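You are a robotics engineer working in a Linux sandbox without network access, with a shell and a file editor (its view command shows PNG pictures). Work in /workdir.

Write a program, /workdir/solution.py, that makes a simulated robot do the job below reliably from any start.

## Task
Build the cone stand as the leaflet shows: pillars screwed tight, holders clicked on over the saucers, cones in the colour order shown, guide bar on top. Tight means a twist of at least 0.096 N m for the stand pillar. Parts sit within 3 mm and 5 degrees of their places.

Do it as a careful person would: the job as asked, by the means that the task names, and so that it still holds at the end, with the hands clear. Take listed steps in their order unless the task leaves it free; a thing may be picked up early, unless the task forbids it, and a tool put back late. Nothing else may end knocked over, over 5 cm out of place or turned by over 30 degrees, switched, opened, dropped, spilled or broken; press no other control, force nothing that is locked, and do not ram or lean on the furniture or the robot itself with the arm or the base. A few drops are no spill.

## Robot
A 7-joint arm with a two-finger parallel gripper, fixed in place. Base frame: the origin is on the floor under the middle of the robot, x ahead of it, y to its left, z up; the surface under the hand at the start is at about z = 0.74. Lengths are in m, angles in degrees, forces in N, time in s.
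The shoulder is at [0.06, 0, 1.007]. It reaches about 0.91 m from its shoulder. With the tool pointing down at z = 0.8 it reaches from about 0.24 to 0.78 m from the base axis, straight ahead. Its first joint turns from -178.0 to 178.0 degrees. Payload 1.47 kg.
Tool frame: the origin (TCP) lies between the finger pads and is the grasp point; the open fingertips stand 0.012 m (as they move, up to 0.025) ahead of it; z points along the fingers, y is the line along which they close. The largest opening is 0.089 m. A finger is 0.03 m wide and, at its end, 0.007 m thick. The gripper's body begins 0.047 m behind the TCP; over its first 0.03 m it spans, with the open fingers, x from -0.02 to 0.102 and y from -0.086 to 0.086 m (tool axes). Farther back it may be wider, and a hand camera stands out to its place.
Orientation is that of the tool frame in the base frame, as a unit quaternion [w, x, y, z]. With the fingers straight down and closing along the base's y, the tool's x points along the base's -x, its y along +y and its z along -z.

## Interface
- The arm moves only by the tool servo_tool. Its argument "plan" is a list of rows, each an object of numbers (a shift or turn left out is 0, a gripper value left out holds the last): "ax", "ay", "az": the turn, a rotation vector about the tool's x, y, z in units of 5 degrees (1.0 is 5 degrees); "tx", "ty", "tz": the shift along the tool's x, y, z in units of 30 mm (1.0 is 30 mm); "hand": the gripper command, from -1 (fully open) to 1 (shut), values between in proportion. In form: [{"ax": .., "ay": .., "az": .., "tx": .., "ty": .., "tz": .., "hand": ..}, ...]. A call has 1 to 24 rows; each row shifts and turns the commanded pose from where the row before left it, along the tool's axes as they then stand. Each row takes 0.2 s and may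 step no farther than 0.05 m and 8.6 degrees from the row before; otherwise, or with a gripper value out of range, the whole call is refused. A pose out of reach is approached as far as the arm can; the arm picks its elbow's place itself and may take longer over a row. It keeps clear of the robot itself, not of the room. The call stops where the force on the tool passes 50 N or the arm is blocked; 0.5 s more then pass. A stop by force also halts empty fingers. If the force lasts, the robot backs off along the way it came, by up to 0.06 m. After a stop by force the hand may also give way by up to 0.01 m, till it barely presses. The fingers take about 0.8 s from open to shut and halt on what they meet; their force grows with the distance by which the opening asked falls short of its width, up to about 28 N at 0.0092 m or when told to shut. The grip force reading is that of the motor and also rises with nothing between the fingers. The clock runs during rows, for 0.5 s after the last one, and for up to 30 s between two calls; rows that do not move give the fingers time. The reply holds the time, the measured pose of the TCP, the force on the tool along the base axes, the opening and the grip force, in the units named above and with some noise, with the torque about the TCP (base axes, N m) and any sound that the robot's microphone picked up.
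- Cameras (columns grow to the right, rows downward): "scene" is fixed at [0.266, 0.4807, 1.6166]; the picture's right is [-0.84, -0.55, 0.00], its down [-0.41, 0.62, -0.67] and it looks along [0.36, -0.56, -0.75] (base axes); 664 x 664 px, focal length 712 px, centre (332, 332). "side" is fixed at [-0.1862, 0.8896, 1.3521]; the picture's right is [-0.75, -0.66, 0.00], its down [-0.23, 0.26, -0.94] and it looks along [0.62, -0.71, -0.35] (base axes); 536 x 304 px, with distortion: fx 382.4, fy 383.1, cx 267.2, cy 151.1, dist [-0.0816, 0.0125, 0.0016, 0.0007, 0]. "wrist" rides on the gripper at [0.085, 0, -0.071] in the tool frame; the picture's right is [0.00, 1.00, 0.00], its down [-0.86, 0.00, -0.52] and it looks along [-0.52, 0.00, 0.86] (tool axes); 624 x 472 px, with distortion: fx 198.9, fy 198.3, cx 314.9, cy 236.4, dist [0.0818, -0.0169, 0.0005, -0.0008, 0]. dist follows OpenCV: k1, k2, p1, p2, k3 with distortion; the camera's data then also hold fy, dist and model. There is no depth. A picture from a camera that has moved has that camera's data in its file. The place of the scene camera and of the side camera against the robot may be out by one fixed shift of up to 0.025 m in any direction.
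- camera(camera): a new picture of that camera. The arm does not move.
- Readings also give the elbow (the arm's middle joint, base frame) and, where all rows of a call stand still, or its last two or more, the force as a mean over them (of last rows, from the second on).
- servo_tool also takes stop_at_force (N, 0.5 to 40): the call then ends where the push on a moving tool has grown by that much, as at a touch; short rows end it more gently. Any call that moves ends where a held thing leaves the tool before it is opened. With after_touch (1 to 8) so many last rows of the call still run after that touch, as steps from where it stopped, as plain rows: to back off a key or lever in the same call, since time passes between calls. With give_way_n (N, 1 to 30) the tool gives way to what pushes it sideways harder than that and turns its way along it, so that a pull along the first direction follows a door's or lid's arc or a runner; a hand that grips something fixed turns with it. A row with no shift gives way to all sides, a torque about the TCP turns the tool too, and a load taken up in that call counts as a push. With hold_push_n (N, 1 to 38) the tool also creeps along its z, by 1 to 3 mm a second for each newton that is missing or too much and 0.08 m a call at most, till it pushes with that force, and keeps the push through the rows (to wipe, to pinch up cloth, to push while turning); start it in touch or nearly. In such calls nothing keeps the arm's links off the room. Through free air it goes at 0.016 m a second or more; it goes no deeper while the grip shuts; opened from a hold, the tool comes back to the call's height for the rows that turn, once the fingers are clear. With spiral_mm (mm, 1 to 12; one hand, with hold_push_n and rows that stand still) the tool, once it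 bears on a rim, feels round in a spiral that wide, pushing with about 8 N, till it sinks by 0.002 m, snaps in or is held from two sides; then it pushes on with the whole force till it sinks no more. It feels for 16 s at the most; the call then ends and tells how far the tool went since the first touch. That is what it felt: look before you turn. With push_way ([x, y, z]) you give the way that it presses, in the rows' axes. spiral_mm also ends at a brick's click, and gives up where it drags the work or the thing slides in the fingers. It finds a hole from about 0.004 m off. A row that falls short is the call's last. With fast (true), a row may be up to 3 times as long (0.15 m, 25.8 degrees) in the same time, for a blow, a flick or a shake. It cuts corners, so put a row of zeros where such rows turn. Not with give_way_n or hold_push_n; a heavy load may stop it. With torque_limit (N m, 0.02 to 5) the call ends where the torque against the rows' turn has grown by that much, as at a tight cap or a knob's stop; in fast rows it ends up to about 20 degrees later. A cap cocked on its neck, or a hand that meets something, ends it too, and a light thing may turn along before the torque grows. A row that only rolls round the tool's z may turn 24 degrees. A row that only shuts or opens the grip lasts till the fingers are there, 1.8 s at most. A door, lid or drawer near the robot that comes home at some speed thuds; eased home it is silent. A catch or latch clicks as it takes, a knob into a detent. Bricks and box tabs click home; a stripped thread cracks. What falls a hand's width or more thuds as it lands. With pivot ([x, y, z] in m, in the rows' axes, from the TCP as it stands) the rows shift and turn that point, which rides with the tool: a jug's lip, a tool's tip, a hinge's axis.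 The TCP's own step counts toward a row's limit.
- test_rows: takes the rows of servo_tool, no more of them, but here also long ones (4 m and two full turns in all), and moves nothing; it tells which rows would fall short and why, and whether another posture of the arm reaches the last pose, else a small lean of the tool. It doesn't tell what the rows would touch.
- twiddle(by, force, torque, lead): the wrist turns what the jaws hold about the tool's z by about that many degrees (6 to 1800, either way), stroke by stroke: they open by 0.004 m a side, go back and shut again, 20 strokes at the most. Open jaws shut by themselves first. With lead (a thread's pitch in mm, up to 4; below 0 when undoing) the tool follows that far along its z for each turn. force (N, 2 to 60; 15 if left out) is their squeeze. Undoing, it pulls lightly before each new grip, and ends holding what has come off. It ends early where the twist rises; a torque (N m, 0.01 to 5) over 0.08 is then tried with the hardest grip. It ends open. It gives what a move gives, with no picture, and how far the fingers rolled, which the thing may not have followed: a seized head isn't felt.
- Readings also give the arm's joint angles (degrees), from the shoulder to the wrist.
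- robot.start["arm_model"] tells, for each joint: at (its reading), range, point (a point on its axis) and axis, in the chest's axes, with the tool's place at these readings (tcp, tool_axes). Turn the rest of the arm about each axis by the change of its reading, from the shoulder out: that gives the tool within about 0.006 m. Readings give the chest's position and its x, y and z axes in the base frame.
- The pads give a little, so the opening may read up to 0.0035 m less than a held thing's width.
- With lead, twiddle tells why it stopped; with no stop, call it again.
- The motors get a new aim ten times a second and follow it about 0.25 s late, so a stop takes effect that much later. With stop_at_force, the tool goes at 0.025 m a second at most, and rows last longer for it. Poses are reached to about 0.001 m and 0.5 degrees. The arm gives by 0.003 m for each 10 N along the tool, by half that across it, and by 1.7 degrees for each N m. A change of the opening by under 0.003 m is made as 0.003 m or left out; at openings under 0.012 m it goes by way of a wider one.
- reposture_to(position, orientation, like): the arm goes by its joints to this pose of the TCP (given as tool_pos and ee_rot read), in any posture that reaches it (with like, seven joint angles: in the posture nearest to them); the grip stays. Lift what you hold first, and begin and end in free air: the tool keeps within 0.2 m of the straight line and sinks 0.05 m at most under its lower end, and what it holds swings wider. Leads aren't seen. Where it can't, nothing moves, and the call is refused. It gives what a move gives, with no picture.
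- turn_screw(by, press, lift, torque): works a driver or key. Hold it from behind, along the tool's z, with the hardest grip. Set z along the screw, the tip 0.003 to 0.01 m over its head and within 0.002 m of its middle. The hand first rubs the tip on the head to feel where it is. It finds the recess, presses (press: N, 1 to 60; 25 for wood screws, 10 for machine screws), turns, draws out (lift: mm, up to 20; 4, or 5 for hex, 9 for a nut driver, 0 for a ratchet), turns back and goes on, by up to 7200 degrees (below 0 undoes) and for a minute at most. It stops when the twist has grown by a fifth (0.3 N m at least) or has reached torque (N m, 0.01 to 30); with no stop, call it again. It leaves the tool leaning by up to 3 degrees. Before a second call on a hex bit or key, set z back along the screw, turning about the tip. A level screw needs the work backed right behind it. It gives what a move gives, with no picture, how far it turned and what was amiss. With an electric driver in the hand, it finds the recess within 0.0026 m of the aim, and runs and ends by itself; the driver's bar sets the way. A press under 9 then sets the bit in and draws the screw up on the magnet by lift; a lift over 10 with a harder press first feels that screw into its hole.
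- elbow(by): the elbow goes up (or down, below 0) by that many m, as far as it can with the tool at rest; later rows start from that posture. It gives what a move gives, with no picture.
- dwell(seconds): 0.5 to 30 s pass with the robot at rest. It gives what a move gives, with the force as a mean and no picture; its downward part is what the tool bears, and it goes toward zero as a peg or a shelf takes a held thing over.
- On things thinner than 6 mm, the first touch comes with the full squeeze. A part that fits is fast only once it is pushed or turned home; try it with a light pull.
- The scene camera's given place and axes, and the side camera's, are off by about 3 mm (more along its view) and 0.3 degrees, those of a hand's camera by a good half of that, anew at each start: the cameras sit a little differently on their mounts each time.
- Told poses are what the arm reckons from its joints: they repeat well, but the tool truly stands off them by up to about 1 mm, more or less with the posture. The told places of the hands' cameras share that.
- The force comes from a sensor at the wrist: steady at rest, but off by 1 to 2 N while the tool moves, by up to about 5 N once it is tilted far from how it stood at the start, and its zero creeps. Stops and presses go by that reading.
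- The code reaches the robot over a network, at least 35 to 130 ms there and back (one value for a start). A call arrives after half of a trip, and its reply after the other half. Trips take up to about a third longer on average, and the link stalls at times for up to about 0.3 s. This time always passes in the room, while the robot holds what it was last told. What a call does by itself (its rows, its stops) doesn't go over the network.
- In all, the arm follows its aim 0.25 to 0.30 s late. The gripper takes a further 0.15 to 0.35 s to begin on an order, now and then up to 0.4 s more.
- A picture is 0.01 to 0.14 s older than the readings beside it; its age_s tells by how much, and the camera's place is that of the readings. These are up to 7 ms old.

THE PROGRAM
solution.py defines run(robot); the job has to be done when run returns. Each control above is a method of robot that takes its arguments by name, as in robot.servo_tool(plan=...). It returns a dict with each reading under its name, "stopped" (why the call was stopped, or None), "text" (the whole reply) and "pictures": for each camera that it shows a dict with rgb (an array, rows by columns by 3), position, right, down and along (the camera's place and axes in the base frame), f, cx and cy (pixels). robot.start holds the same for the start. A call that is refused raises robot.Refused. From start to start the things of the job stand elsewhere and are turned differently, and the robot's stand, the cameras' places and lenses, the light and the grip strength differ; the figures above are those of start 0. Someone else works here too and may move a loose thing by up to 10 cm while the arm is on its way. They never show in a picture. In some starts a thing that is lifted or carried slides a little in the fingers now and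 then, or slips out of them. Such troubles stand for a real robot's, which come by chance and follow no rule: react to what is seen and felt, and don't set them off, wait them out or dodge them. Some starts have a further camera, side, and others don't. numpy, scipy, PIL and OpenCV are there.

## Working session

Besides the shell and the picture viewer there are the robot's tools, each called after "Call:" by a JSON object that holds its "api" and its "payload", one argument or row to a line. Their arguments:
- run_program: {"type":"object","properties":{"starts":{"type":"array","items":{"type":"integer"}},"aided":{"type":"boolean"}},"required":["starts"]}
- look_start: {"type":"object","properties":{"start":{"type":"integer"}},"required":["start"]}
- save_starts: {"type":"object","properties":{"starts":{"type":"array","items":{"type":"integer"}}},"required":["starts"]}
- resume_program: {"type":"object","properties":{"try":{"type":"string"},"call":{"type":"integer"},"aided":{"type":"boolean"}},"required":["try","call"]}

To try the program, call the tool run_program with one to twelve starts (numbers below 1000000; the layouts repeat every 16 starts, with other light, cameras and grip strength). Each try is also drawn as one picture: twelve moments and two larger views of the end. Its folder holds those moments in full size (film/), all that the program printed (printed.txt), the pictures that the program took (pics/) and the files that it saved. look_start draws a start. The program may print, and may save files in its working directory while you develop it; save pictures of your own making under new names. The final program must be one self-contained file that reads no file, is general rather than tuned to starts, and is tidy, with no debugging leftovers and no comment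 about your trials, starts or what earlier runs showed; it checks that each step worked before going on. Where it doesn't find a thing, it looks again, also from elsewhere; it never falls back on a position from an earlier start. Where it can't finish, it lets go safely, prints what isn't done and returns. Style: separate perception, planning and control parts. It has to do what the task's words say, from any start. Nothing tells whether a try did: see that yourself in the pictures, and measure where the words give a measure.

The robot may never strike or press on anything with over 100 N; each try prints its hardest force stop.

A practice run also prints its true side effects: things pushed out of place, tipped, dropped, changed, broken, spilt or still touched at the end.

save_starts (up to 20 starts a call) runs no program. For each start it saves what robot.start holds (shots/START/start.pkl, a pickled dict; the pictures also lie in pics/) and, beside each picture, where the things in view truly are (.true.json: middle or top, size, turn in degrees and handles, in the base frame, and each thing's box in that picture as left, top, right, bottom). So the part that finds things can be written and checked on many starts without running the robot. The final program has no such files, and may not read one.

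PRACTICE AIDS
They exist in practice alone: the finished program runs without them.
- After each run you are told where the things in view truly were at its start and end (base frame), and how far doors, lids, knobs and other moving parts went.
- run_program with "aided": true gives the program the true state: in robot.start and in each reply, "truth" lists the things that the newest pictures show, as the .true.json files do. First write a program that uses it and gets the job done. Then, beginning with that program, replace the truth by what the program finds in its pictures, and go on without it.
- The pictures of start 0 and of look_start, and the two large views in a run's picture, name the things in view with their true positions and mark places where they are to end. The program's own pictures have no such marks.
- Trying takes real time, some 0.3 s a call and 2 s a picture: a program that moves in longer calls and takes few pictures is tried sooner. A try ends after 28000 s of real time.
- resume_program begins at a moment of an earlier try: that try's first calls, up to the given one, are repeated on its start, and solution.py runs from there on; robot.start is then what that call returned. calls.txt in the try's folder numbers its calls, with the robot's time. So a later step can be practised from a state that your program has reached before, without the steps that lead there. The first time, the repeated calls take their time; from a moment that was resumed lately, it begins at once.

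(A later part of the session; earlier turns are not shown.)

Call:
{"api": "run_program", "payload": {
  "starts": [0,1,2,3,4,5,6,7,8,9,10,11],
  "aided": true
}}

```text
start 0: the program ran to its end; ended at 31 s after 21 calls; force stops 0; side effects: none; picture: runs/016_start0/film.png
truly, at the start (base frame, m): cone stand base middle [0.646, -0.101, 0.774], turned -96.0 degrees; cone saucer middle [0.468, 0.174, 0.754], turned -169.0 degrees; overlocker cone middle [0.711, 0.288, 0.799], turned -75.0 degrees; cone saucer middle [0.619, 0.17, 0.755], turned -109.0 degrees; overlocker cone middle [0.546, 0.261, 0.799], turned 91.0 degrees; cone saucer middle [0.712, 0.15, 0.755], turned 90.0 degrees; overlocker cone middle [0.617, 0.25, 0.799], turned 90.0 degrees; thread guide bar middle [0.617, -0.455, 0.761], turned 0.0 degrees; stand pillar middle [0.637, -0.385, 0.839], turned 90.0 degrees; stand pillar middle [0.717, -0.385, 0.839], turned 90.0 degrees; cone holder middle [0.554, -0.373, 0.764], turned -87.0 degrees; cone holder middle [0.489, -0.345, 0.764], turned -175.0 degrees; cone holder middle [0.538, -0.239, 0.755], turned 45.0 degrees; pillar parts board middle [0.617, -0.38, 0.749], turned -90.0 degrees
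truly, at the end (base frame, m): cone stand base middle [0.646, -0.101, 0.774], turned -96.0 degrees; cone saucer middle [0.468, 0.174, 0.754], turned -169.0 degrees; overlocker cone middle [0.711, 0.288, 0.799], turned -75.0 degrees; cone saucer middle [0.619, 0.17, 0.755], turned -109.0 degrees; overlocker cone middle [0.546, 0.261, 0.799], turned 91.0 degrees; cone saucer middle [0.712, 0.15, 0.755], turned 90.0 degrees; overlocker cone middle [0.617, 0.25, 0.799], turned 90.0 degrees; thread guide bar middle [0.617, -0.455, 0.761], turned 0.0 degrees; stand pillar middle [0.637, -0.385, 0.839], turned 90.0 degrees; stand pillar middle [0.717, -0.385, 0.839], turned 90.0 degrees; cone holder middle [0.554, -0.373, 0.764], turned -87.0 degrees; cone holder middle [0.489, -0.345, 0.764], turned -175.0 degrees; cone holder middle [0.538, -0.239, 0.755], turned 45.0 degrees; cone parts board middle [0.617, 0.2, 0.744], turned -90.0 degrees
  go err mm [-0.2  0.7  0. ] deg [-0.42  0.18 -0.21] None
  go err mm [-1.4 -0.2  0.9] deg [ 0.23 -0.14  0.22] None
  go err mm [ 1.  -0.1  0.3] deg [0.14 0.19 0.25] None
  go err mm [-2.5 -0.5  0.6] deg [ 0.04  0.17 -0.23] None
  go err mm [-0.2 -0.1 -0.1] deg [ 0.1  -0.13 -0.08] None
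  go err mm [-0.7 -1.2 -1. ] deg [-0.47 -0.09 -0.15] None
  go err mm [0.7 1.2 0.2] deg [ 0.32 -0.1   0.26] None
  go err mm [-0.3 -0.8 -0.4] deg [ 0.07 -0.18  0.15] None
  go err mm [0.4 0.6 1.1] deg [-0.34  0.23 -0.46] None

start 1: the program ran to its end; ended at 30 s after 21 calls; force stops 0; side effects: none; picture: runs/016_start1/film.png
truly, at the start (base frame, m): cone stand base middle [0.625, -0.085, 0.774], turned 91.0 degrees; cone saucer middle [0.469, 0.21, 0.755], turned -62.0 degrees; overlocker cone middle [0.704, 0.279, 0.799], turned 50.0 degrees; cone saucer middle [0.575, 0.147, 0.755], turned 91.0 degrees; overlocker cone middle [0.413, 0.362, 0.763], turned 43.0 degrees; cone saucer middle [0.69, 0.146, 0.755], turned -60.0 degrees; overlocker cone middle [0.555, 0.254, 0.799], turned 173.0 degrees; thread guide bar middle [0.617, -0.455, 0.761], turned 0.0 degrees; stand pillar middle [0.637, -0.385, 0.839], turned 90.0 degrees; stand pillar middle [0.717, -0.385, 0.839], turned 90.0 degrees; cone holder middle [0.67, -0.328, 0.764], turned -124.0 degrees; cone holder middle [0.517, -0.242, 0.755], turned 60.0 degrees; cone holder middle [0.564, -0.367, 0.764], turned 120.0 degrees; pillar parts board middle [0.617, -0.38, 0.749], turned -90.0 degrees
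truly, at the end (base frame, m): cone stand base middle [0.625, -0.085, 0.774], turned 91.0 degrees; cone saucer middle [0.469, 0.21, 0.755], turned -62.0 degrees; overlocker cone middle [0.704, 0.279, 0.799], turned 50.0 degrees; cone saucer middle [0.575, 0.147, 0.755], turned 91.0 degrees; overlocker cone middle [0.413, 0.362, 0.763], turned 43.0 degrees; cone saucer middle [0.69, 0.146, 0.755], turned -60.0 degrees; overlocker cone middle [0.555, 0.254, 0.799], turned 173.0 degrees; thread guide bar middle [0.617, -0.455, 0.761], turned 0.0 degrees; stand pillar middle [0.637, -0.385, 0.839], turned 90.0 degrees; stand pillar middle [0.717, -0.385, 0.839], turned 90.0 degrees; cone holder middle [0.67, -0.328, 0.764], turned -124.0 degrees; cone holder middle [0.517, -0.242, 0.755], turned 60.0 degrees; cone holder middle [0.564, -0.367, 0.764], turned 120.0 degrees; cone parts board middle [0.608, 0.213, 0.744], turned -90.0 degrees
  go err mm [-1.   0.8  0.5] deg [0.11 0.04 0.02] None
  go err mm [-0.9 -1.1 -0.3] deg [-0.08  0.02  0.26] None
  go err mm [ 1.7  0.2 -0.5] deg [-0.19 -0.16 -0.04] None
  go err mm [-1.8 -0.6 -0.8] deg [ 0.36  0.05 -0.06] None
  go err mm [1.4 0.1 1.3] deg [ 0.05 -0.11  0.24] None
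  go err mm [ 0.  -1.8 -1.2] deg [-0.63  0.07 -0.17] None
  go err mm [ 0.2  1.1 -0.3] deg [ 0.25 -0.21 -0.21] None
  go err mm [0.1 0.1 0.4] deg [ 0.15 -0.11  0.32] None
  go err mm [0.1 1.3 0.2] deg [-0.34  0.34 -0.34] None

start 2: the program ran to its end; ended at 32 s after 21 calls; force stops 0; side effects: none; picture: runs/016_start2/film.png
truly, at the start (base frame, m): cone stand base middle [0.55, 0.01, 0.774], turned 8.0 degrees; cone saucer middle [0.509, 0.16, 0.755], turned -123.0 degrees; overlocker cone middle [0.773, 0.396, 0.763], turned 115.0 degrees; cone saucer middle [0.603, 0.211, 0.755], turned -102.0 degrees; overlocker cone middle [0.514, 0.333, 0.799], turned 38.0 degrees; cone saucer middle [0.694, 0.191, 0.755], turned 91.0 degrees; overlocker cone middle [0.608, 0.336, 0.799], turned 41.0 degrees; thread guide bar middle [0.617, -0.405, 0.761], turned 0.0 degrees; stand pillar middle [0.637, -0.335, 0.839], turned 90.0 degrees; stand pillar middle [0.717, -0.335, 0.839], turned 90.0 degrees; cone holder middle [0.686, -0.174, 0.755], turned 92.0 degrees; cone holder middle [0.519, -0.351, 0.764], turned -143.0 degrees; cone holder middle [0.655, -0.292, 0.764], turned -98.0 degrees; pillar parts board middle [0.617, -0.33, 0.749], turned -90.0 degrees
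truly, at the end (base frame, m): cone stand base middle [0.55, 0.01, 0.774], turned 8.0 degrees; cone saucer middle [0.509, 0.16, 0.755], turned -123.0 degrees; overlocker cone middle [0.773, 0.396, 0.763], turned 115.0 degrees; cone saucer middle [0.603, 0.211, 0.755], turned -102.0 degrees; overlocker cone middle [0.514, 0.333, 0.799], turned 38.0 degrees; cone saucer middle [0.694, 0.191, 0.755], turned 91.0 degrees; overlocker cone middle [0.608, 0.336, 0.799], turned 41.0 degrees; thread guide bar middle [0.617, -0.405, 0.761], turned 0.0 degrees; stand pillar middle [0.637, -0.335, 0.839], turned 90.0 degrees; stand pillar middle [0.717, -0.335, 0.839], turned 90.0 degrees; cone holder middle [0.686, -0.174, 0.755], turned 92.0 degrees; cone holder middle [0.519, -0.351, 0.764], turned -143.0 degrees; cone holder middle [0.655, -0.292, 0.764], turned -98.0 degrees; cone parts board middle [0.598, 0.239, 0.744], turned -89.0 degrees; cone stand leaflet middle [0.862, -0.04, 0.873], turned -90.0 degrees
  go err mm [ 1.  -0.4  0.4] deg [ 0.07  0.29 -0.34] None
  go err mm [-0.5  0.2 -0.5] deg [-0.07 -0.21  0.01] None
  go err mm [-0.1 -0.6  0.1] deg [-0.28  0.05  0.08] None
  go err mm [-0.5 -0.6 -2.2] deg [0.23 0.05 0.04] None
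  go err mm [ 1.1  2.4 -0.6] deg [ 0.12 -0.01  0.02] None
  go err mm [ 0.5 -3.1  0. ] deg [-0.14  0.09  0.07] None
  go err mm [-0.3  1.1 -1.1] deg [ 0.12 -0.33 -0.1 ] None
  go err mm [ 0.1 -0.1  0.5] deg [-0.02  0.07  0.09] None
  go err mm [ 0.3 -0.2  0.4] deg [-0.11  0.23 -0.11] None

start 3: the program ran to its end; ended at 34 s after 21 calls; force stops 0; side effects: none; picture: runs/016_start3/film.png
truly, at the start (base frame, m): cone stand base middle [0.679, 0.025, 0.774], turned -94.0 degrees; cone saucer middle [0.519, 0.264, 0.755], turned -175.0 degrees; overlocker cone middle [0.83, 0.318, 0.763], turned 65.0 degrees; cone saucer middle [0.602, 0.25, 0.755], turned 87.0 degrees; overlocker cone middle [0.496, 0.404, 0.799], turned 131.0 degrees; cone saucer middle [0.697, 0.246, 0.755], turned 87.0 degrees; overlocker cone middle [0.647, 0.324, 0.799], turned -15.0 degrees; thread guide bar middle [0.617, -0.355, 0.761], turned 0.0 degrees; stand pillar middle [0.637, -0.285, 0.839], turned 90.0 degrees; stand pillar middle [0.717, -0.285, 0.839], turned 90.0 degrees; cone holder middle [0.7, -0.194, 0.764], turned -30.0 degrees; cone holder middle [0.54, -0.099, 0.755], turned -159.0 degrees; cone holder middle [0.63, -0.182, 0.764], turned 35.0 degrees
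truly, at the end (base frame, m): cone stand base middle [0.679, 0.025, 0.774], turned -94.0 degrees; cone saucer middle [0.519, 0.264, 0.755], turned -175.0 degrees; overlocker cone middle [0.83, 0.318, 0.763], turned 65.0 degrees; cone saucer middle [0.602, 0.25, 0.755], turned 87.0 degrees; overlocker cone middle [0.496, 0.404, 0.799], turned 131.0 degrees; cone saucer middle [0.697, 0.246, 0.755], turned 87.0 degrees; overlocker cone middle [0.647, 0.324, 0.799], turned -15.0 degrees; thread guide bar middle [0.617, -0.355, 0.761], turned 0.0 degrees; stand pillar middle [0.637, -0.285, 0.839], turned 90.0 degrees; stand pillar middle [0.717, -0.285, 0.839], turned 90.0 degrees; cone holder middle [0.7, -0.194, 0.764], turned -30.0 degrees; cone holder middle [0.54, -0.099, 0.755], turned -159.0 degrees; cone holder middle [0.63, -0.182, 0.764], turned 35.0 degrees; pillar parts board middle [0.617, -0.28, 0.749], turned -90.0 degrees; cone parts board middle [0.605, 0.3, 0.744], turned -93.0 degrees; cone stand leaflet middle [0.862, 0.011, 0.873], turned -90.0 degrees
  go err mm [ 0.3  0.6 -0.1] deg [-0.02  0.18  0.11] None
  go err mm [-0.9  0.3  0.4] deg [-0.05 -0.2  -0.1 ] None
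  go err mm [-0.1  0.1  0.7] deg [0.17 0.2  0.04] None
  go err mm [ 0.2  1.8 -0.9] deg [0.1  0.05 0.13] None
  go err mm [ 0.5 -0.2  0.7] deg [-0.25 -0.37  0.11] None
  go err mm [ 1.  -1.9  0.9] deg [ 0.26  0.3  -0.27] None
  go err mm [ 0.5 -0.2 -0.3] deg [-0.24  0.02  0.09] None
  go err mm [-0.8 -0.1 -0.6] deg [ 0.22 -0.2   0.39] None
  go err mm [-0.9  1.6  1. ] deg [ 0.    0.11 -0.23] None

start 4: the program ran to its end; ended at 30 s after 21 calls; force stops 0; side effects: none; picture: runs/016_start4/film.png
truly, at the start (base frame, m): cone stand base middle [0.671, 0.009, 0.774], turned -86.0 degrees; cone saucer middle [0.506, 0.194, 0.754], turned -98.0 degrees; overlocker cone middle [0.744, 0.378, 0.799], turned 120.0 degrees; cone saucer middle [0.617, 0.25, 0.755], turned 90.0 degrees; overlocker cone middle [0.389, 0.284, 0.763], turned 94.0 degrees; cone saucer middle [0.712, 0.25, 0.755], turned 90.0 degrees; overlocker cone middle [0.623, 0.386, 0.799], turned -103.0 degrees; thread guide bar middle [0.617, -0.355, 0.761], turned 0.0 degrees; stand pillar middle [0.637, -0.285, 0.839], turned 90.0 degrees; stand pillar middle [0.717, -0.285, 0.839], turned 90.0 degrees; cone holder middle [0.507, -0.144, 0.755], turned -16.0 degrees; cone holder middle [0.588, -0.286, 0.764], turned -51.0 degrees; cone holder middle [0.677, -0.223, 0.764], turned 28.0 degrees; cone parts board middle [0.617, 0.3, 0.744], turned -90.0 degrees
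truly, at the end (base frame, m): cone stand base middle [0.671, 0.009, 0.774], turned -86.0 degrees; cone saucer middle [0.506, 0.194, 0.754], turned -98.0 degrees; overlocker cone middle [0.744, 0.378, 0.799], turned 120.0 degrees; cone saucer middle [0.617, 0.25, 0.755], turned 90.0 degrees; overlocker cone middle [0.389, 0.284, 0.763], turned 94.0 degrees; cone saucer middle [0.712, 0.25, 0.755], turned 90.0 degrees; overlocker cone middle [0.623, 0.386, 0.799], turned -103.0 degrees; thread guide bar middle [0.617, -0.355, 0.761], turned 0.0 degrees; stand pillar middle [0.637, -0.285, 0.839], turned 90.0 degrees; stand pillar middle [0.717, -0.285, 0.839], turned 90.0 degrees; cone holder middle [0.507, -0.144, 0.755], turned -16.0 degrees; cone holder middle [0.588, -0.286, 0.764], turned -51.0 degrees; cone holder middle [0.677, -0.223, 0.764], turned 28.0 degrees; pillar parts board middle [0.617, -0.28, 0.749], turned -90.0 degrees; cone parts board middle [0.617, 0.3, 0.744], turned -90.0 degrees; cone stand leaflet middle [0.862, 0.01, 0.873], turned -90.0 degrees
  go err mm [ 0.3  0.6 -0.4] deg [-0.16  0.04  0.2 ] None
  go err mm [0.3 0.9 0.1] deg [-0.05 -0.2  -0.1 ] None
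  go err mm [ 0.2 -0.7 -1.1] deg [ 0.38  0.02 -0.17] None
  go err mm [0.9 0.4 1.7] deg [0.04 0.17 0.47] None
  go err mm [-2.5 -0.   1.6] deg [-0.23 -0.04 -0.17] None
  go err mm [ 1.3 -0.7 -0.6] deg [-0.22 -0.02 -0.24] None
  go err mm [0.6 0.4 0.5] deg [-0.03  0.02  0.34] None
  go err mm [-0.3  0.3 -0.6] deg [-0.1   0.01 -0.08] None
  go err mm [-0.7 -0.   0.3] deg [ 0.   -0.23 -0.46] None

start 5: the program ran to its end; ended at 33 s after 21 calls; force stops 0; side effects: none; picture: runs/016_start5/film.png
truly, at the start (base frame, m): cone stand base middle [0.556, -0.03, 0.774], turned 175.0 degrees; cone saucer middle [0.475, 0.096, 0.754], turned 56.0 degrees; overlocker cone middle [0.734, 0.297, 0.799], turned -2.0 degrees; cone saucer middle [0.617, 0.15, 0.755], turned 90.0 degrees; overlocker cone middle [0.497, 0.21, 0.799], turned -18.0 degrees; cone saucer middle [0.723, 0.209, 0.755], turned 61.0 degrees; overlocker cone middle [0.617, 0.25, 0.799], turned 90.0 degrees; thread guide bar middle [0.617, -0.455, 0.761], turned 0.0 degrees; stand pillar middle [0.637, -0.385, 0.839], turned 90.0 degrees; stand pillar middle [0.717, -0.385, 0.839], turned 90.0 degrees; cone holder middle [0.668, -0.298, 0.764], turned -66.0 degrees; cone holder middle [0.511, -0.197, 0.755], turned -163.0 degrees; cone holder middle [0.62, -0.22, 0.755], turned 66.0 degrees; blue sample shorts middle [0.599, 0.443, 0.771], its own corners (two of the hem, then the upper outer ends) [[0.558, 0.403, 0.741], [0.685, 0.431, 0.742], [0.65, 0.481, 0.741], [0.514, 0.49, 0.741]], the middle of its top edge [0.603, 0.551, 0.744], 23% lying open; cone parts board middle [0.617, 0.2, 0.744], turned -90.0 degrees
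truly, at the end (base frame, m): cone stand base middle [0.556, -0.03, 0.774], turned 175.0 degrees; cone saucer middle [0.475, 0.096, 0.754], turned 56.0 degrees; overlocker cone middle [0.734, 0.297, 0.799], turned -2.0 degrees; cone saucer middle [0.617, 0.15, 0.755], turned 90.0 degrees; overlocker cone middle [0.497, 0.21, 0.799], turned -18.0 degrees; cone saucer middle [0.723, 0.209, 0.755], turned 61.0 degrees; overlocker cone middle [0.617, 0.25, 0.799], turned 90.0 degrees; thread guide bar middle [0.617, -0.455, 0.761], turned 0.0 degrees; stand pillar middle [0.637, -0.385, 0.839], turned 90.0 degrees; stand pillar middle [0.717, -0.385, 0.839], turned 90.0 degrees; cone holder middle [0.668, -0.298, 0.764], turned -66.0 degrees; cone holder middle [0.511, -0.197, 0.755], turned -163.0 degrees; cone holder middle [0.62, -0.22, 0.755], turned 66.0 degrees; cone parts board middle [0.617, 0.2, 0.744], turned -90.0 degrees
  go err mm [-0.9  1.1 -0.3] deg [-0.19  0.51  0.31] None
  go err mm [ 0.2 -0.6  0.4] deg [ 0.38 -0.07 -0.  ] None
  go err mm [ 0.1 -0.9  1.5] deg [-0.23 -0.41 -0.07] None
  go err mm [ 0.5  1.1 -1.3] deg [0.23 0.28 0.04] None
  go err mm [-0.2  0.2  1.6] deg [-0.13 -0.05 -0.01] None
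  go err mm [ 0.5 -0.7 -1.5] deg [-0.07  0.16 -0.01] None
  go err mm [-0.2 -0.4 -0.5] deg [-0.1  -0.1  -0.12] None
  go err mm [0.  1.4 0.3] deg [ 0.06 -0.2   0.39] None
  go err mm [0.  0.7 0.6] deg [-0.23  0.34 -0.23] None

start 6: the program ran to its end; ended at 33 s after 21 calls; force stops 0; side effects: none; picture: runs/016_start6/film.png
truly, at the start (base frame, m): cone stand base middle [0.568, 0.001, 0.774], turned 161.0 degrees; cone saucer middle [0.521, 0.269, 0.755], turned 107.0 degrees; overlocker cone middle [0.76, 0.417, 0.799], turned 159.0 degrees; cone saucer middle [0.617, 0.3, 0.755], turned 90.0 degrees; overlocker cone middle [0.389, 0.374, 0.763], turned -91.0 degrees; cone saucer middle [0.712, 0.3, 0.755], turned 90.0 degrees; overlocker cone middle [0.587, 0.433, 0.799], turned 72.0 degrees; thread guide bar middle [0.624, -0.298, 0.761], turned 1.0 degrees; stand pillar middle [0.643, -0.228, 0.839], turned 91.0 degrees; stand pillar middle [0.723, -0.227, 0.839], turned 91.0 degrees; cone holder middle [0.563, -0.237, 0.764], turned -124.0 degrees; cone holder middle [0.588, -0.168, 0.764], turned 3.0 degrees; cone holder middle [0.688, -0.174, 0.764], turned 90.0 degrees
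truly, at the end (base frame, m): cone stand base middle [0.568, 0.001, 0.774], turned 161.0 degrees; cone saucer middle [0.521, 0.269, 0.755], turned 107.0 degrees; overlocker cone middle [0.76, 0.417, 0.799], turned 159.0 degrees; cone saucer middle [0.617, 0.3, 0.755], turned 90.0 degrees; overlocker cone middle [0.389, 0.374, 0.763], turned -91.0 degrees; cone saucer middle [0.712, 0.3, 0.755], turned 90.0 degrees; overlocker cone middle [0.587, 0.433, 0.799], turned 72.0 degrees; thread guide bar middle [0.624, -0.298, 0.761], turned 1.0 degrees; stand pillar middle [0.643, -0.228, 0.839], turned 91.0 degrees; stand pillar middle [0.723, -0.227, 0.839], turned 91.0 degrees; cone holder middle [0.563, -0.237, 0.764], turned -124.0 degrees; cone holder middle [0.588, -0.168, 0.764], turned 3.0 degrees; cone holder middle [0.688, -0.174, 0.764], turned 90.0 degrees; pillar parts board middle [0.623, -0.223, 0.749], turned -89.0 degrees; cone stand leaflet middle [0.866, 0.07, 0.873], turned -89.0 degrees
  go err mm [-0.2  1.  -0.6] deg [-0.14  0.04  0.09] None
  go err mm [ 0.3 -1.1 -0.5] deg [ 0.11 -0.04  0.07] None
  go err mm [ 0.7 -0.3  0.5] deg [ 0.04  0.29 -0.11] None
  go err mm [-0.1  0.9  0.8] deg [-0.24 -0.3   0.08] None
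  go err mm [ 0.1  0.1 -0.4] deg [ 0.28 -0.18  0.17] None
  go err mm [ 1.3 -0.2 -1.7] deg [-0.22  0.15 -0.09] None
  go err mm [-0.2 -0.8  0.2] deg [-0.1  -0.1  -0.12] None
  go err mm [-0.8 -0.2 -0.3] deg [0.23 0.   0.  ] None
  go err mm [0.1 0.  0.6] deg [-0.34  0.11  0.11] None

start 7: the program ran to its end; ended at 30 s after 21 calls; force stops 0; side effects: none; picture: runs/016_start7/film.png
truly, at the start (base frame, m): cone stand base middle [0.557, 0.049, 0.774], turned 5.0 degrees; cone saucer middle [0.521, 0.221, 0.755], turned 158.0 degrees; overlocker cone middle [0.746, 0.373, 0.799], turned -123.0 degrees; cone saucer middle [0.617, 0.25, 0.755], turned 90.0 degrees; overlocker cone middle [0.487, 0.335, 0.799], turned -132.0 degrees; cone saucer middle [0.712, 0.25, 0.755], turned 90.0 degrees; overlocker cone middle [0.618, 0.456, 0.775], turned 4.0 degrees; thread guide bar middle [0.617, -0.355, 0.761], turned 0.0 degrees; stand pillar middle [0.637, -0.285, 0.839], turned 90.0 degrees; stand pillar middle [0.717, -0.285, 0.839], turned 90.0 degrees; cone holder middle [0.495, -0.266, 0.764], turned -87.0 degrees; cone holder middle [0.606, -0.183, 0.764], turned 39.0 degrees; cone holder middle [0.566, -0.259, 0.764], turned 73.0 degrees; cone parts board middle [0.617, 0.3, 0.744], turned -90.0 degrees
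truly, at the end (base frame, m): cone stand base middle [0.557, 0.049, 0.774], turned 5.0 degrees; cone saucer middle [0.521, 0.221, 0.755], turned 158.0 degrees; overlocker cone middle [0.746, 0.373, 0.799], turned -123.0 degrees; cone saucer middle [0.617, 0.25, 0.755], turned 90.0 degrees; overlocker cone middle [0.487, 0.335, 0.799], turned -132.0 degrees; cone saucer middle [0.712, 0.25, 0.755], turned 90.0 degrees; overlocker cone middle [0.618, 0.456, 0.775], turned 4.0 degrees; thread guide bar middle [0.617, -0.355, 0.761], turned 0.0 degrees; stand pillar middle [0.637, -0.285, 0.839], turned 90.0 degrees; stand pillar middle [0.717, -0.285, 0.839], turned 90.0 degrees; cone holder middle [0.495, -0.266, 0.764], turned -87.0 degrees; cone holder middle [0.606, -0.183, 0.764], turned 39.0 degrees; cone holder middle [0.566, -0.259, 0.764], turned 73.0 degrees; pillar parts board middle [0.617, -0.28, 0.749], turned -90.0 degrees; cone parts board middle [0.617, 0.3, 0.744], turned -90.0 degrees; cone stand leaflet middle [0.862, 0.011, 0.873], turned -90.0 degrees
  go err mm [-1.2  0.8 -0.5] deg [-0.02 -0.07  0.11] None
  go err mm [-0.5  0.1  1. ] deg [-0.21  0.22  0.04] None
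  go err mm [-0.1 -0.4  0.5] deg [0.2  0.09 0.03] None
  go err mm [ 0.2  0.9 -0.4] deg [ 0.17 -0.06  0.38] None
  go err mm [-0.9  0.5  1.9] deg [-0.1  -0.08 -0.26] None
  go err mm [-0.6 -0.3 -1.6] deg [-0.07 -0.   -0.  ] None
  go err mm [ 0.6 -0.6  0.7] deg [0.09 0.02 0.24] None
  go err mm [ 0.2 -0.1 -0.1] deg [-0.01  0.08  0.01] None
  go err mm [-0.5  0.8  0.2] deg [-0.34 -0.   -0.23] None

start 8: the program ran to its end; ended at 30 s after 21 calls; force stops 0; side effects: none; picture: runs/016_start8/film.png
truly, at the start (base frame, m): cone stand base middle [0.557, -0.019, 0.774], turned -88.0 degrees; cone saucer middle [0.529, 0.222, 0.755], turned 170.0 degrees; overlocker cone middle [0.744, 0.326, 0.799], turned -64.0 degrees; cone saucer middle [0.688, 0.154, 0.755], turned 1.0 degrees; overlocker cone middle [0.428, 0.403, 0.763], turned 33.0 degrees; cone saucer middle [0.709, 0.232, 0.755], turned -81.0 degrees; overlocker cone middle [0.617, 0.3, 0.799], turned 90.0 degrees; thread guide bar middle [0.617, -0.405, 0.761], turned 0.0 degrees; stand pillar middle [0.637, -0.335, 0.839], turned 90.0 degrees; stand pillar middle [0.717, -0.335, 0.839], turned 90.0 degrees; cone holder middle [0.592, -0.199, 0.755], turned 116.0 degrees; cone holder middle [0.504, -0.192, 0.755], turned 103.0 degrees; cone holder middle [0.565, -0.289, 0.764], turned 115.0 degrees; pillar parts board middle [0.617, -0.33, 0.749], turned -90.0 degrees
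truly, at the end (base frame, m): cone stand base middle [0.557, -0.019, 0.774], turned -88.0 degrees; cone saucer middle [0.529, 0.222, 0.755], turned 170.0 degrees; overlocker cone middle [0.744, 0.326, 0.799], turned -64.0 degrees; cone saucer middle [0.688, 0.154, 0.755], turned 1.0 degrees; overlocker cone middle [0.428, 0.403, 0.763], turned 33.0 degrees; cone saucer middle [0.709, 0.232, 0.755], turned -81.0 degrees; overlocker cone middle [0.617, 0.3, 0.799], turned 90.0 degrees; thread guide bar middle [0.617, -0.405, 0.761], turned 0.0 degrees; stand pillar middle [0.637, -0.335, 0.839], turned 90.0 degrees; stand pillar middle [0.717, -0.335, 0.839], turned 90.0 degrees; cone holder middle [0.592, -0.199, 0.755], turned 116.0 degrees; cone holder middle [0.504, -0.192, 0.755], turned 103.0 degrees; cone holder middle [0.565, -0.289, 0.764], turned 115.0 degrees; cone parts board middle [0.617, 0.25, 0.744], turned -90.0 degrees; cone stand leaflet middle [0.862, -0.04, 0.873], turned -90.0 degrees
  go err mm [0.8 0.3 0.2] deg [-0.02 -0.07  0.11] None
  go err mm [0.3 0.5 1. ] deg [ 0.08  0.22 -0.17] None
  go err mm [ 0.8 -0.4  1.3] deg [-0.06  0.24 -0.1 ] None
  go err mm [ 0.3  0.5 -1.1] deg [ 0.11 -0.53  0.02] None
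  go err mm [-0.1  0.6  0.8] deg [0.12 0.12 0.26] None
  go err mm [ 0.9 -0.6 -1. ] deg [ 0.02  0.22 -0.26] None
  go err mm [ 0.6 -0.8 -0.5] deg [-0.24 -0.21  0.09] None
  go err mm [0.  0.  0.3] deg [ 0.06 -0.18  0.23] None
  go err mm [-0.4  0.9  0.2] deg [ 0.23  0.11 -0.34] None

start 9: the program ran to its end; ended at 35 s after 21 calls; force stops 0; side effects: none; picture: runs/016_start9/film.png
truly, at the start (base frame, m): cone stand base middle [0.681, -0.037, 0.774], turned -85.0 degrees; cone saucer middle [0.484, 0.176, 0.755], turned 108.0 degrees; overlocker cone middle [0.722, 0.335, 0.799], turned 69.0 degrees; cone saucer middle [0.609, 0.224, 0.755], turned 178.0 degrees; overlocker cone middle [0.389, 0.288, 0.763], turned -88.0 degrees; cone saucer middle [0.712, 0.2, 0.755], turned 90.0 degrees; overlocker cone middle [0.571, 0.345, 0.799], turned 26.0 degrees; thread guide bar middle [0.617, -0.405, 0.761], turned 0.0 degrees; stand pillar middle [0.637, -0.335, 0.839], turned 90.0 degrees; stand pillar middle [0.717, -0.335, 0.839], turned 90.0 degrees; cone holder middle [0.558, -0.281, 0.764], turned 36.0 degrees; cone holder middle [0.502, -0.176, 0.755], turned 49.0 degrees; cone holder middle [0.711, -0.244, 0.764], turned -4.0 degrees
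truly, at the end (base frame, m): cone stand base middle [0.681, -0.037, 0.774], turned -85.0 degrees; cone saucer middle [0.484, 0.176, 0.755], turned 108.0 degrees; overlocker cone middle [0.722, 0.335, 0.799], turned 69.0 degrees; cone saucer middle [0.609, 0.224, 0.755], turned 178.0 degrees; overlocker cone middle [0.389, 0.288, 0.763], turned -88.0 degrees; cone saucer middle [0.712, 0.2, 0.755], turned 90.0 degrees; overlocker cone middle [0.571, 0.345, 0.799], turned 26.0 degrees; thread guide bar middle [0.617, -0.405, 0.761], turned 0.0 degrees; stand pillar middle [0.637, -0.335, 0.839], turned 90.0 degrees; stand pillar middle [0.717, -0.335, 0.839], turned 90.0 degrees; cone holder middle [0.558, -0.281, 0.764], turned 36.0 degrees; cone holder middle [0.502, -0.176, 0.755], turned 49.0 degrees; cone holder middle [0.711, -0.244, 0.764], turned -4.0 degrees; cone parts board middle [0.617, 0.25, 0.744], turned -90.0 degrees; cone stand leaflet middle [0.862, -0.04, 0.873], turned -90.0 degrees
  go err mm [-1.6  1.6  0.3] deg [ 0.04 -0.07  0.36] None
  go err mm [-0.1 -0.1  0.8] deg [0.18 0.1  0.1 ] None
  go err mm [ 1.1 -1.1  0.9] deg [-0.28 -0.18 -0.17] None
  go err mm [-0.4  0.8 -1.5] deg [ 0.55 -0.06  0.2 ] None
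  go err mm [-0.7 -0.1  2.1] deg [-0.32 -0.01 -0.29] None
  go err mm [-0.9 -1.6 -0.3] deg [0.1  0.34 0.21] None
  go err mm [-0.4  0.4 -0.5] deg [-0.35 -0.21  0.08] None
  go err mm [ 0.3 -0.5  0.3] deg [ 0.39 -0.15 -0.18] None
  go err mm [ 0.1 -0.1  0.2] deg [-0.34 -0.23 -0.34] None

start 10: the program ran to its end; ended at 34 s after 21 calls; force stops 0; side effects: none; picture: runs/016_start10/film.png
truly, at the start (base frame, m): cone stand base middle [0.572, 0.096, 0.774], turned 4.0 degrees; cone saucer middle [0.491, 0.309, 0.755], turned -58.0 degrees; overlocker cone middle [0.736, 0.417, 0.799], turned 123.0 degrees; cone saucer middle [0.599, 0.285, 0.755], turned 93.0 degrees; overlocker cone middle [0.493, 0.42, 0.799], turned 82.0 degrees; cone saucer middle [0.697, 0.26, 0.755], turned 49.0 degrees; overlocker cone middle [0.598, 0.392, 0.799], turned -71.0 degrees; thread guide bar middle [0.62, -0.312, 0.761], turned 0.0 degrees; stand pillar middle [0.641, -0.242, 0.839], turned 90.0 degrees; stand pillar middle [0.721, -0.242, 0.839], turned 90.0 degrees; cone holder middle [0.529, -0.06, 0.755], turned -47.0 degrees; cone holder middle [0.587, -0.207, 0.764], turned -44.0 degrees; cone holder middle [0.672, -0.137, 0.764], turned 7.0 degrees; pillar parts board middle [0.62, -0.237, 0.749], turned -90.0 degrees
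truly, at the end (base frame, m): cone stand base middle [0.572, 0.096, 0.774], turned 4.0 degrees; cone saucer middle [0.491, 0.309, 0.755], turned -58.0 degrees; overlocker cone middle [0.736, 0.417, 0.799], turned 123.0 degrees; cone saucer middle [0.599, 0.285, 0.755], turned 93.0 degrees; overlocker cone middle [0.493, 0.42, 0.799], turned 82.0 degrees; cone saucer middle [0.697, 0.26, 0.755], turned 49.0 degrees; overlocker cone middle [0.598, 0.392, 0.799], turned -71.0 degrees; thread guide bar middle [0.62, -0.312, 0.761], turned 0.0 degrees; stand pillar middle [0.641, -0.242, 0.839], turned 90.0 degrees; stand pillar middle [0.721, -0.242, 0.839], turned 90.0 degrees; cone holder middle [0.529, -0.06, 0.755], turned -47.0 degrees; cone holder middle [0.587, -0.207, 0.764], turned -44.0 degrees; cone holder middle [0.672, -0.137, 0.764], turned 7.0 degrees; pillar parts board middle [0.62, -0.237, 0.749], turned -90.0 degrees; cone stand leaflet middle [0.867, 0.053, 0.873], turned -90.0 degrees
  go err mm [-0.3  0.4 -1. ] deg [-0.45  0.29 -0.1 ] None
  go err mm [-0.2 -0.1  0.7] deg [0.07 0.3  0.33] None
  go err mm [ 0.8 -0.7  2.6] deg [-0.08 -0.34 -0.41] None
  go err mm [ 1.4  0.6 -1.4] deg [ 0.63 -0.06  0.45] None
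  go err mm [-1.6  1.7  2.2] deg [-0.4  -0.22 -0.18] None
  go err mm [-0.1 -2.  -0.2] deg [-0.15  0.39 -0.2 ] None
  go err mm [ 1.  -0.2  0.7] deg [ 0.11 -0.1   0.01] None
  go err mm [-0.2  1.3 -0.5] deg [ 0.06 -0.01  0.08] None
  go err mm [-0.8 -1.  -0.3] deg [ 0.11 -0.11 -0.11] None

start 11: the program ran to its end; ended at 33 s after 21 calls; force stops 0; side effects: none; picture: runs/016_start11/film.png
truly, at the start (base frame, m): cone stand base middle [0.589, 0.012, 0.774], turned -110.0 degrees; cone saucer middle [0.522, 0.25, 0.755], turned 90.0 degrees; overlocker cone middle [0.741, 0.334, 0.799], turned -41.0 degrees; cone saucer middle [0.617, 0.25, 0.755], turned 90.0 degrees; overlocker cone middle [0.522, 0.35, 0.799], turned 90.0 degrees; cone saucer middle [0.7, 0.224, 0.755], turned -108.0 degrees; overlocker cone middle [0.604, 0.322, 0.799], turned -84.0 degrees; thread guide bar middle [0.62, -0.365, 0.761], turned 0.0 degrees; stand pillar middle [0.64, -0.295, 0.839], turned 90.0 degrees; stand pillar middle [0.72, -0.296, 0.839], turned 90.0 degrees; cone holder middle [0.508, -0.28, 0.764], turned -75.0 degrees; cone holder middle [0.58, -0.228, 0.764], turned -161.0 degrees; cone holder middle [0.669, -0.247, 0.764], turned -62.0 degrees; pillar parts board middle [0.62, -0.29, 0.749], turned -90.0 degrees
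truly, at the end (base frame, m): cone stand base middle [0.589, 0.012, 0.774], turned -110.0 degrees; cone saucer middle [0.522, 0.25, 0.755], turned 90.0 degrees; overlocker cone middle [0.741, 0.334, 0.799], turned -41.0 degrees; cone saucer middle [0.617, 0.25, 0.755], turned 90.0 degrees; overlocker cone middle [0.522, 0.35, 0.799], turned 90.0 degrees; cone saucer middle [0.7, 0.224, 0.755], turned -108.0 degrees; overlocker cone middle [0.604, 0.322, 0.799], turned -84.0 degrees; thread guide bar middle [0.62, -0.365, 0.761], turned 0.0 degrees; stand pillar middle [0.64, -0.295, 0.839], turned 90.0 degrees; stand pillar middle [0.72, -0.296, 0.839], turned 90.0 degrees; cone holder middle [0.508, -0.28, 0.764], turned -75.0 degrees; cone holder middle [0.58, -0.228, 0.764], turned -161.0 degrees; cone holder middle [0.669, -0.247, 0.764], turned -62.0 degrees; pillar parts board middle [0.62, -0.29, 0.749], turned -90.0 degrees; cone parts board middle [0.617, 0.3, 0.744], turned -90.0 degrees; cone stand leaflet middle [0.868, -0.001, 0.873], turned -90.0 degrees
  go err mm [1.4 0.5 1.6] deg [ 0.02  0.04 -0.11] None
  go err mm [ 0.5 -0.1  0.6] deg [ 0.06  0.18 -0.03] None
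  go err mm [-0.4 -0.7  2.2] deg [ 0.2  -0.15 -0.21] None
  go err mm [ 2.  1. -1.] deg [ 0.13  0.05 -0.1 ] None
  go err mm [ 1.4 -0.3  1.3] deg [-0.07 -0.19  0.12] None
  go err mm [-0.4 -1.5 -1. ] deg [-0.14 -0.07  0.09] None
  go err mm [-0.3  1.6 -0.3] deg [-0.34  0.02 -0.03] None
  go err mm [ 0.1 -0.5 -0.2] deg [0.31 0.24 0.02] None
  go err mm [-0.2  0.  -0.2] deg [ 0.   -0.46 -0.11] None
```

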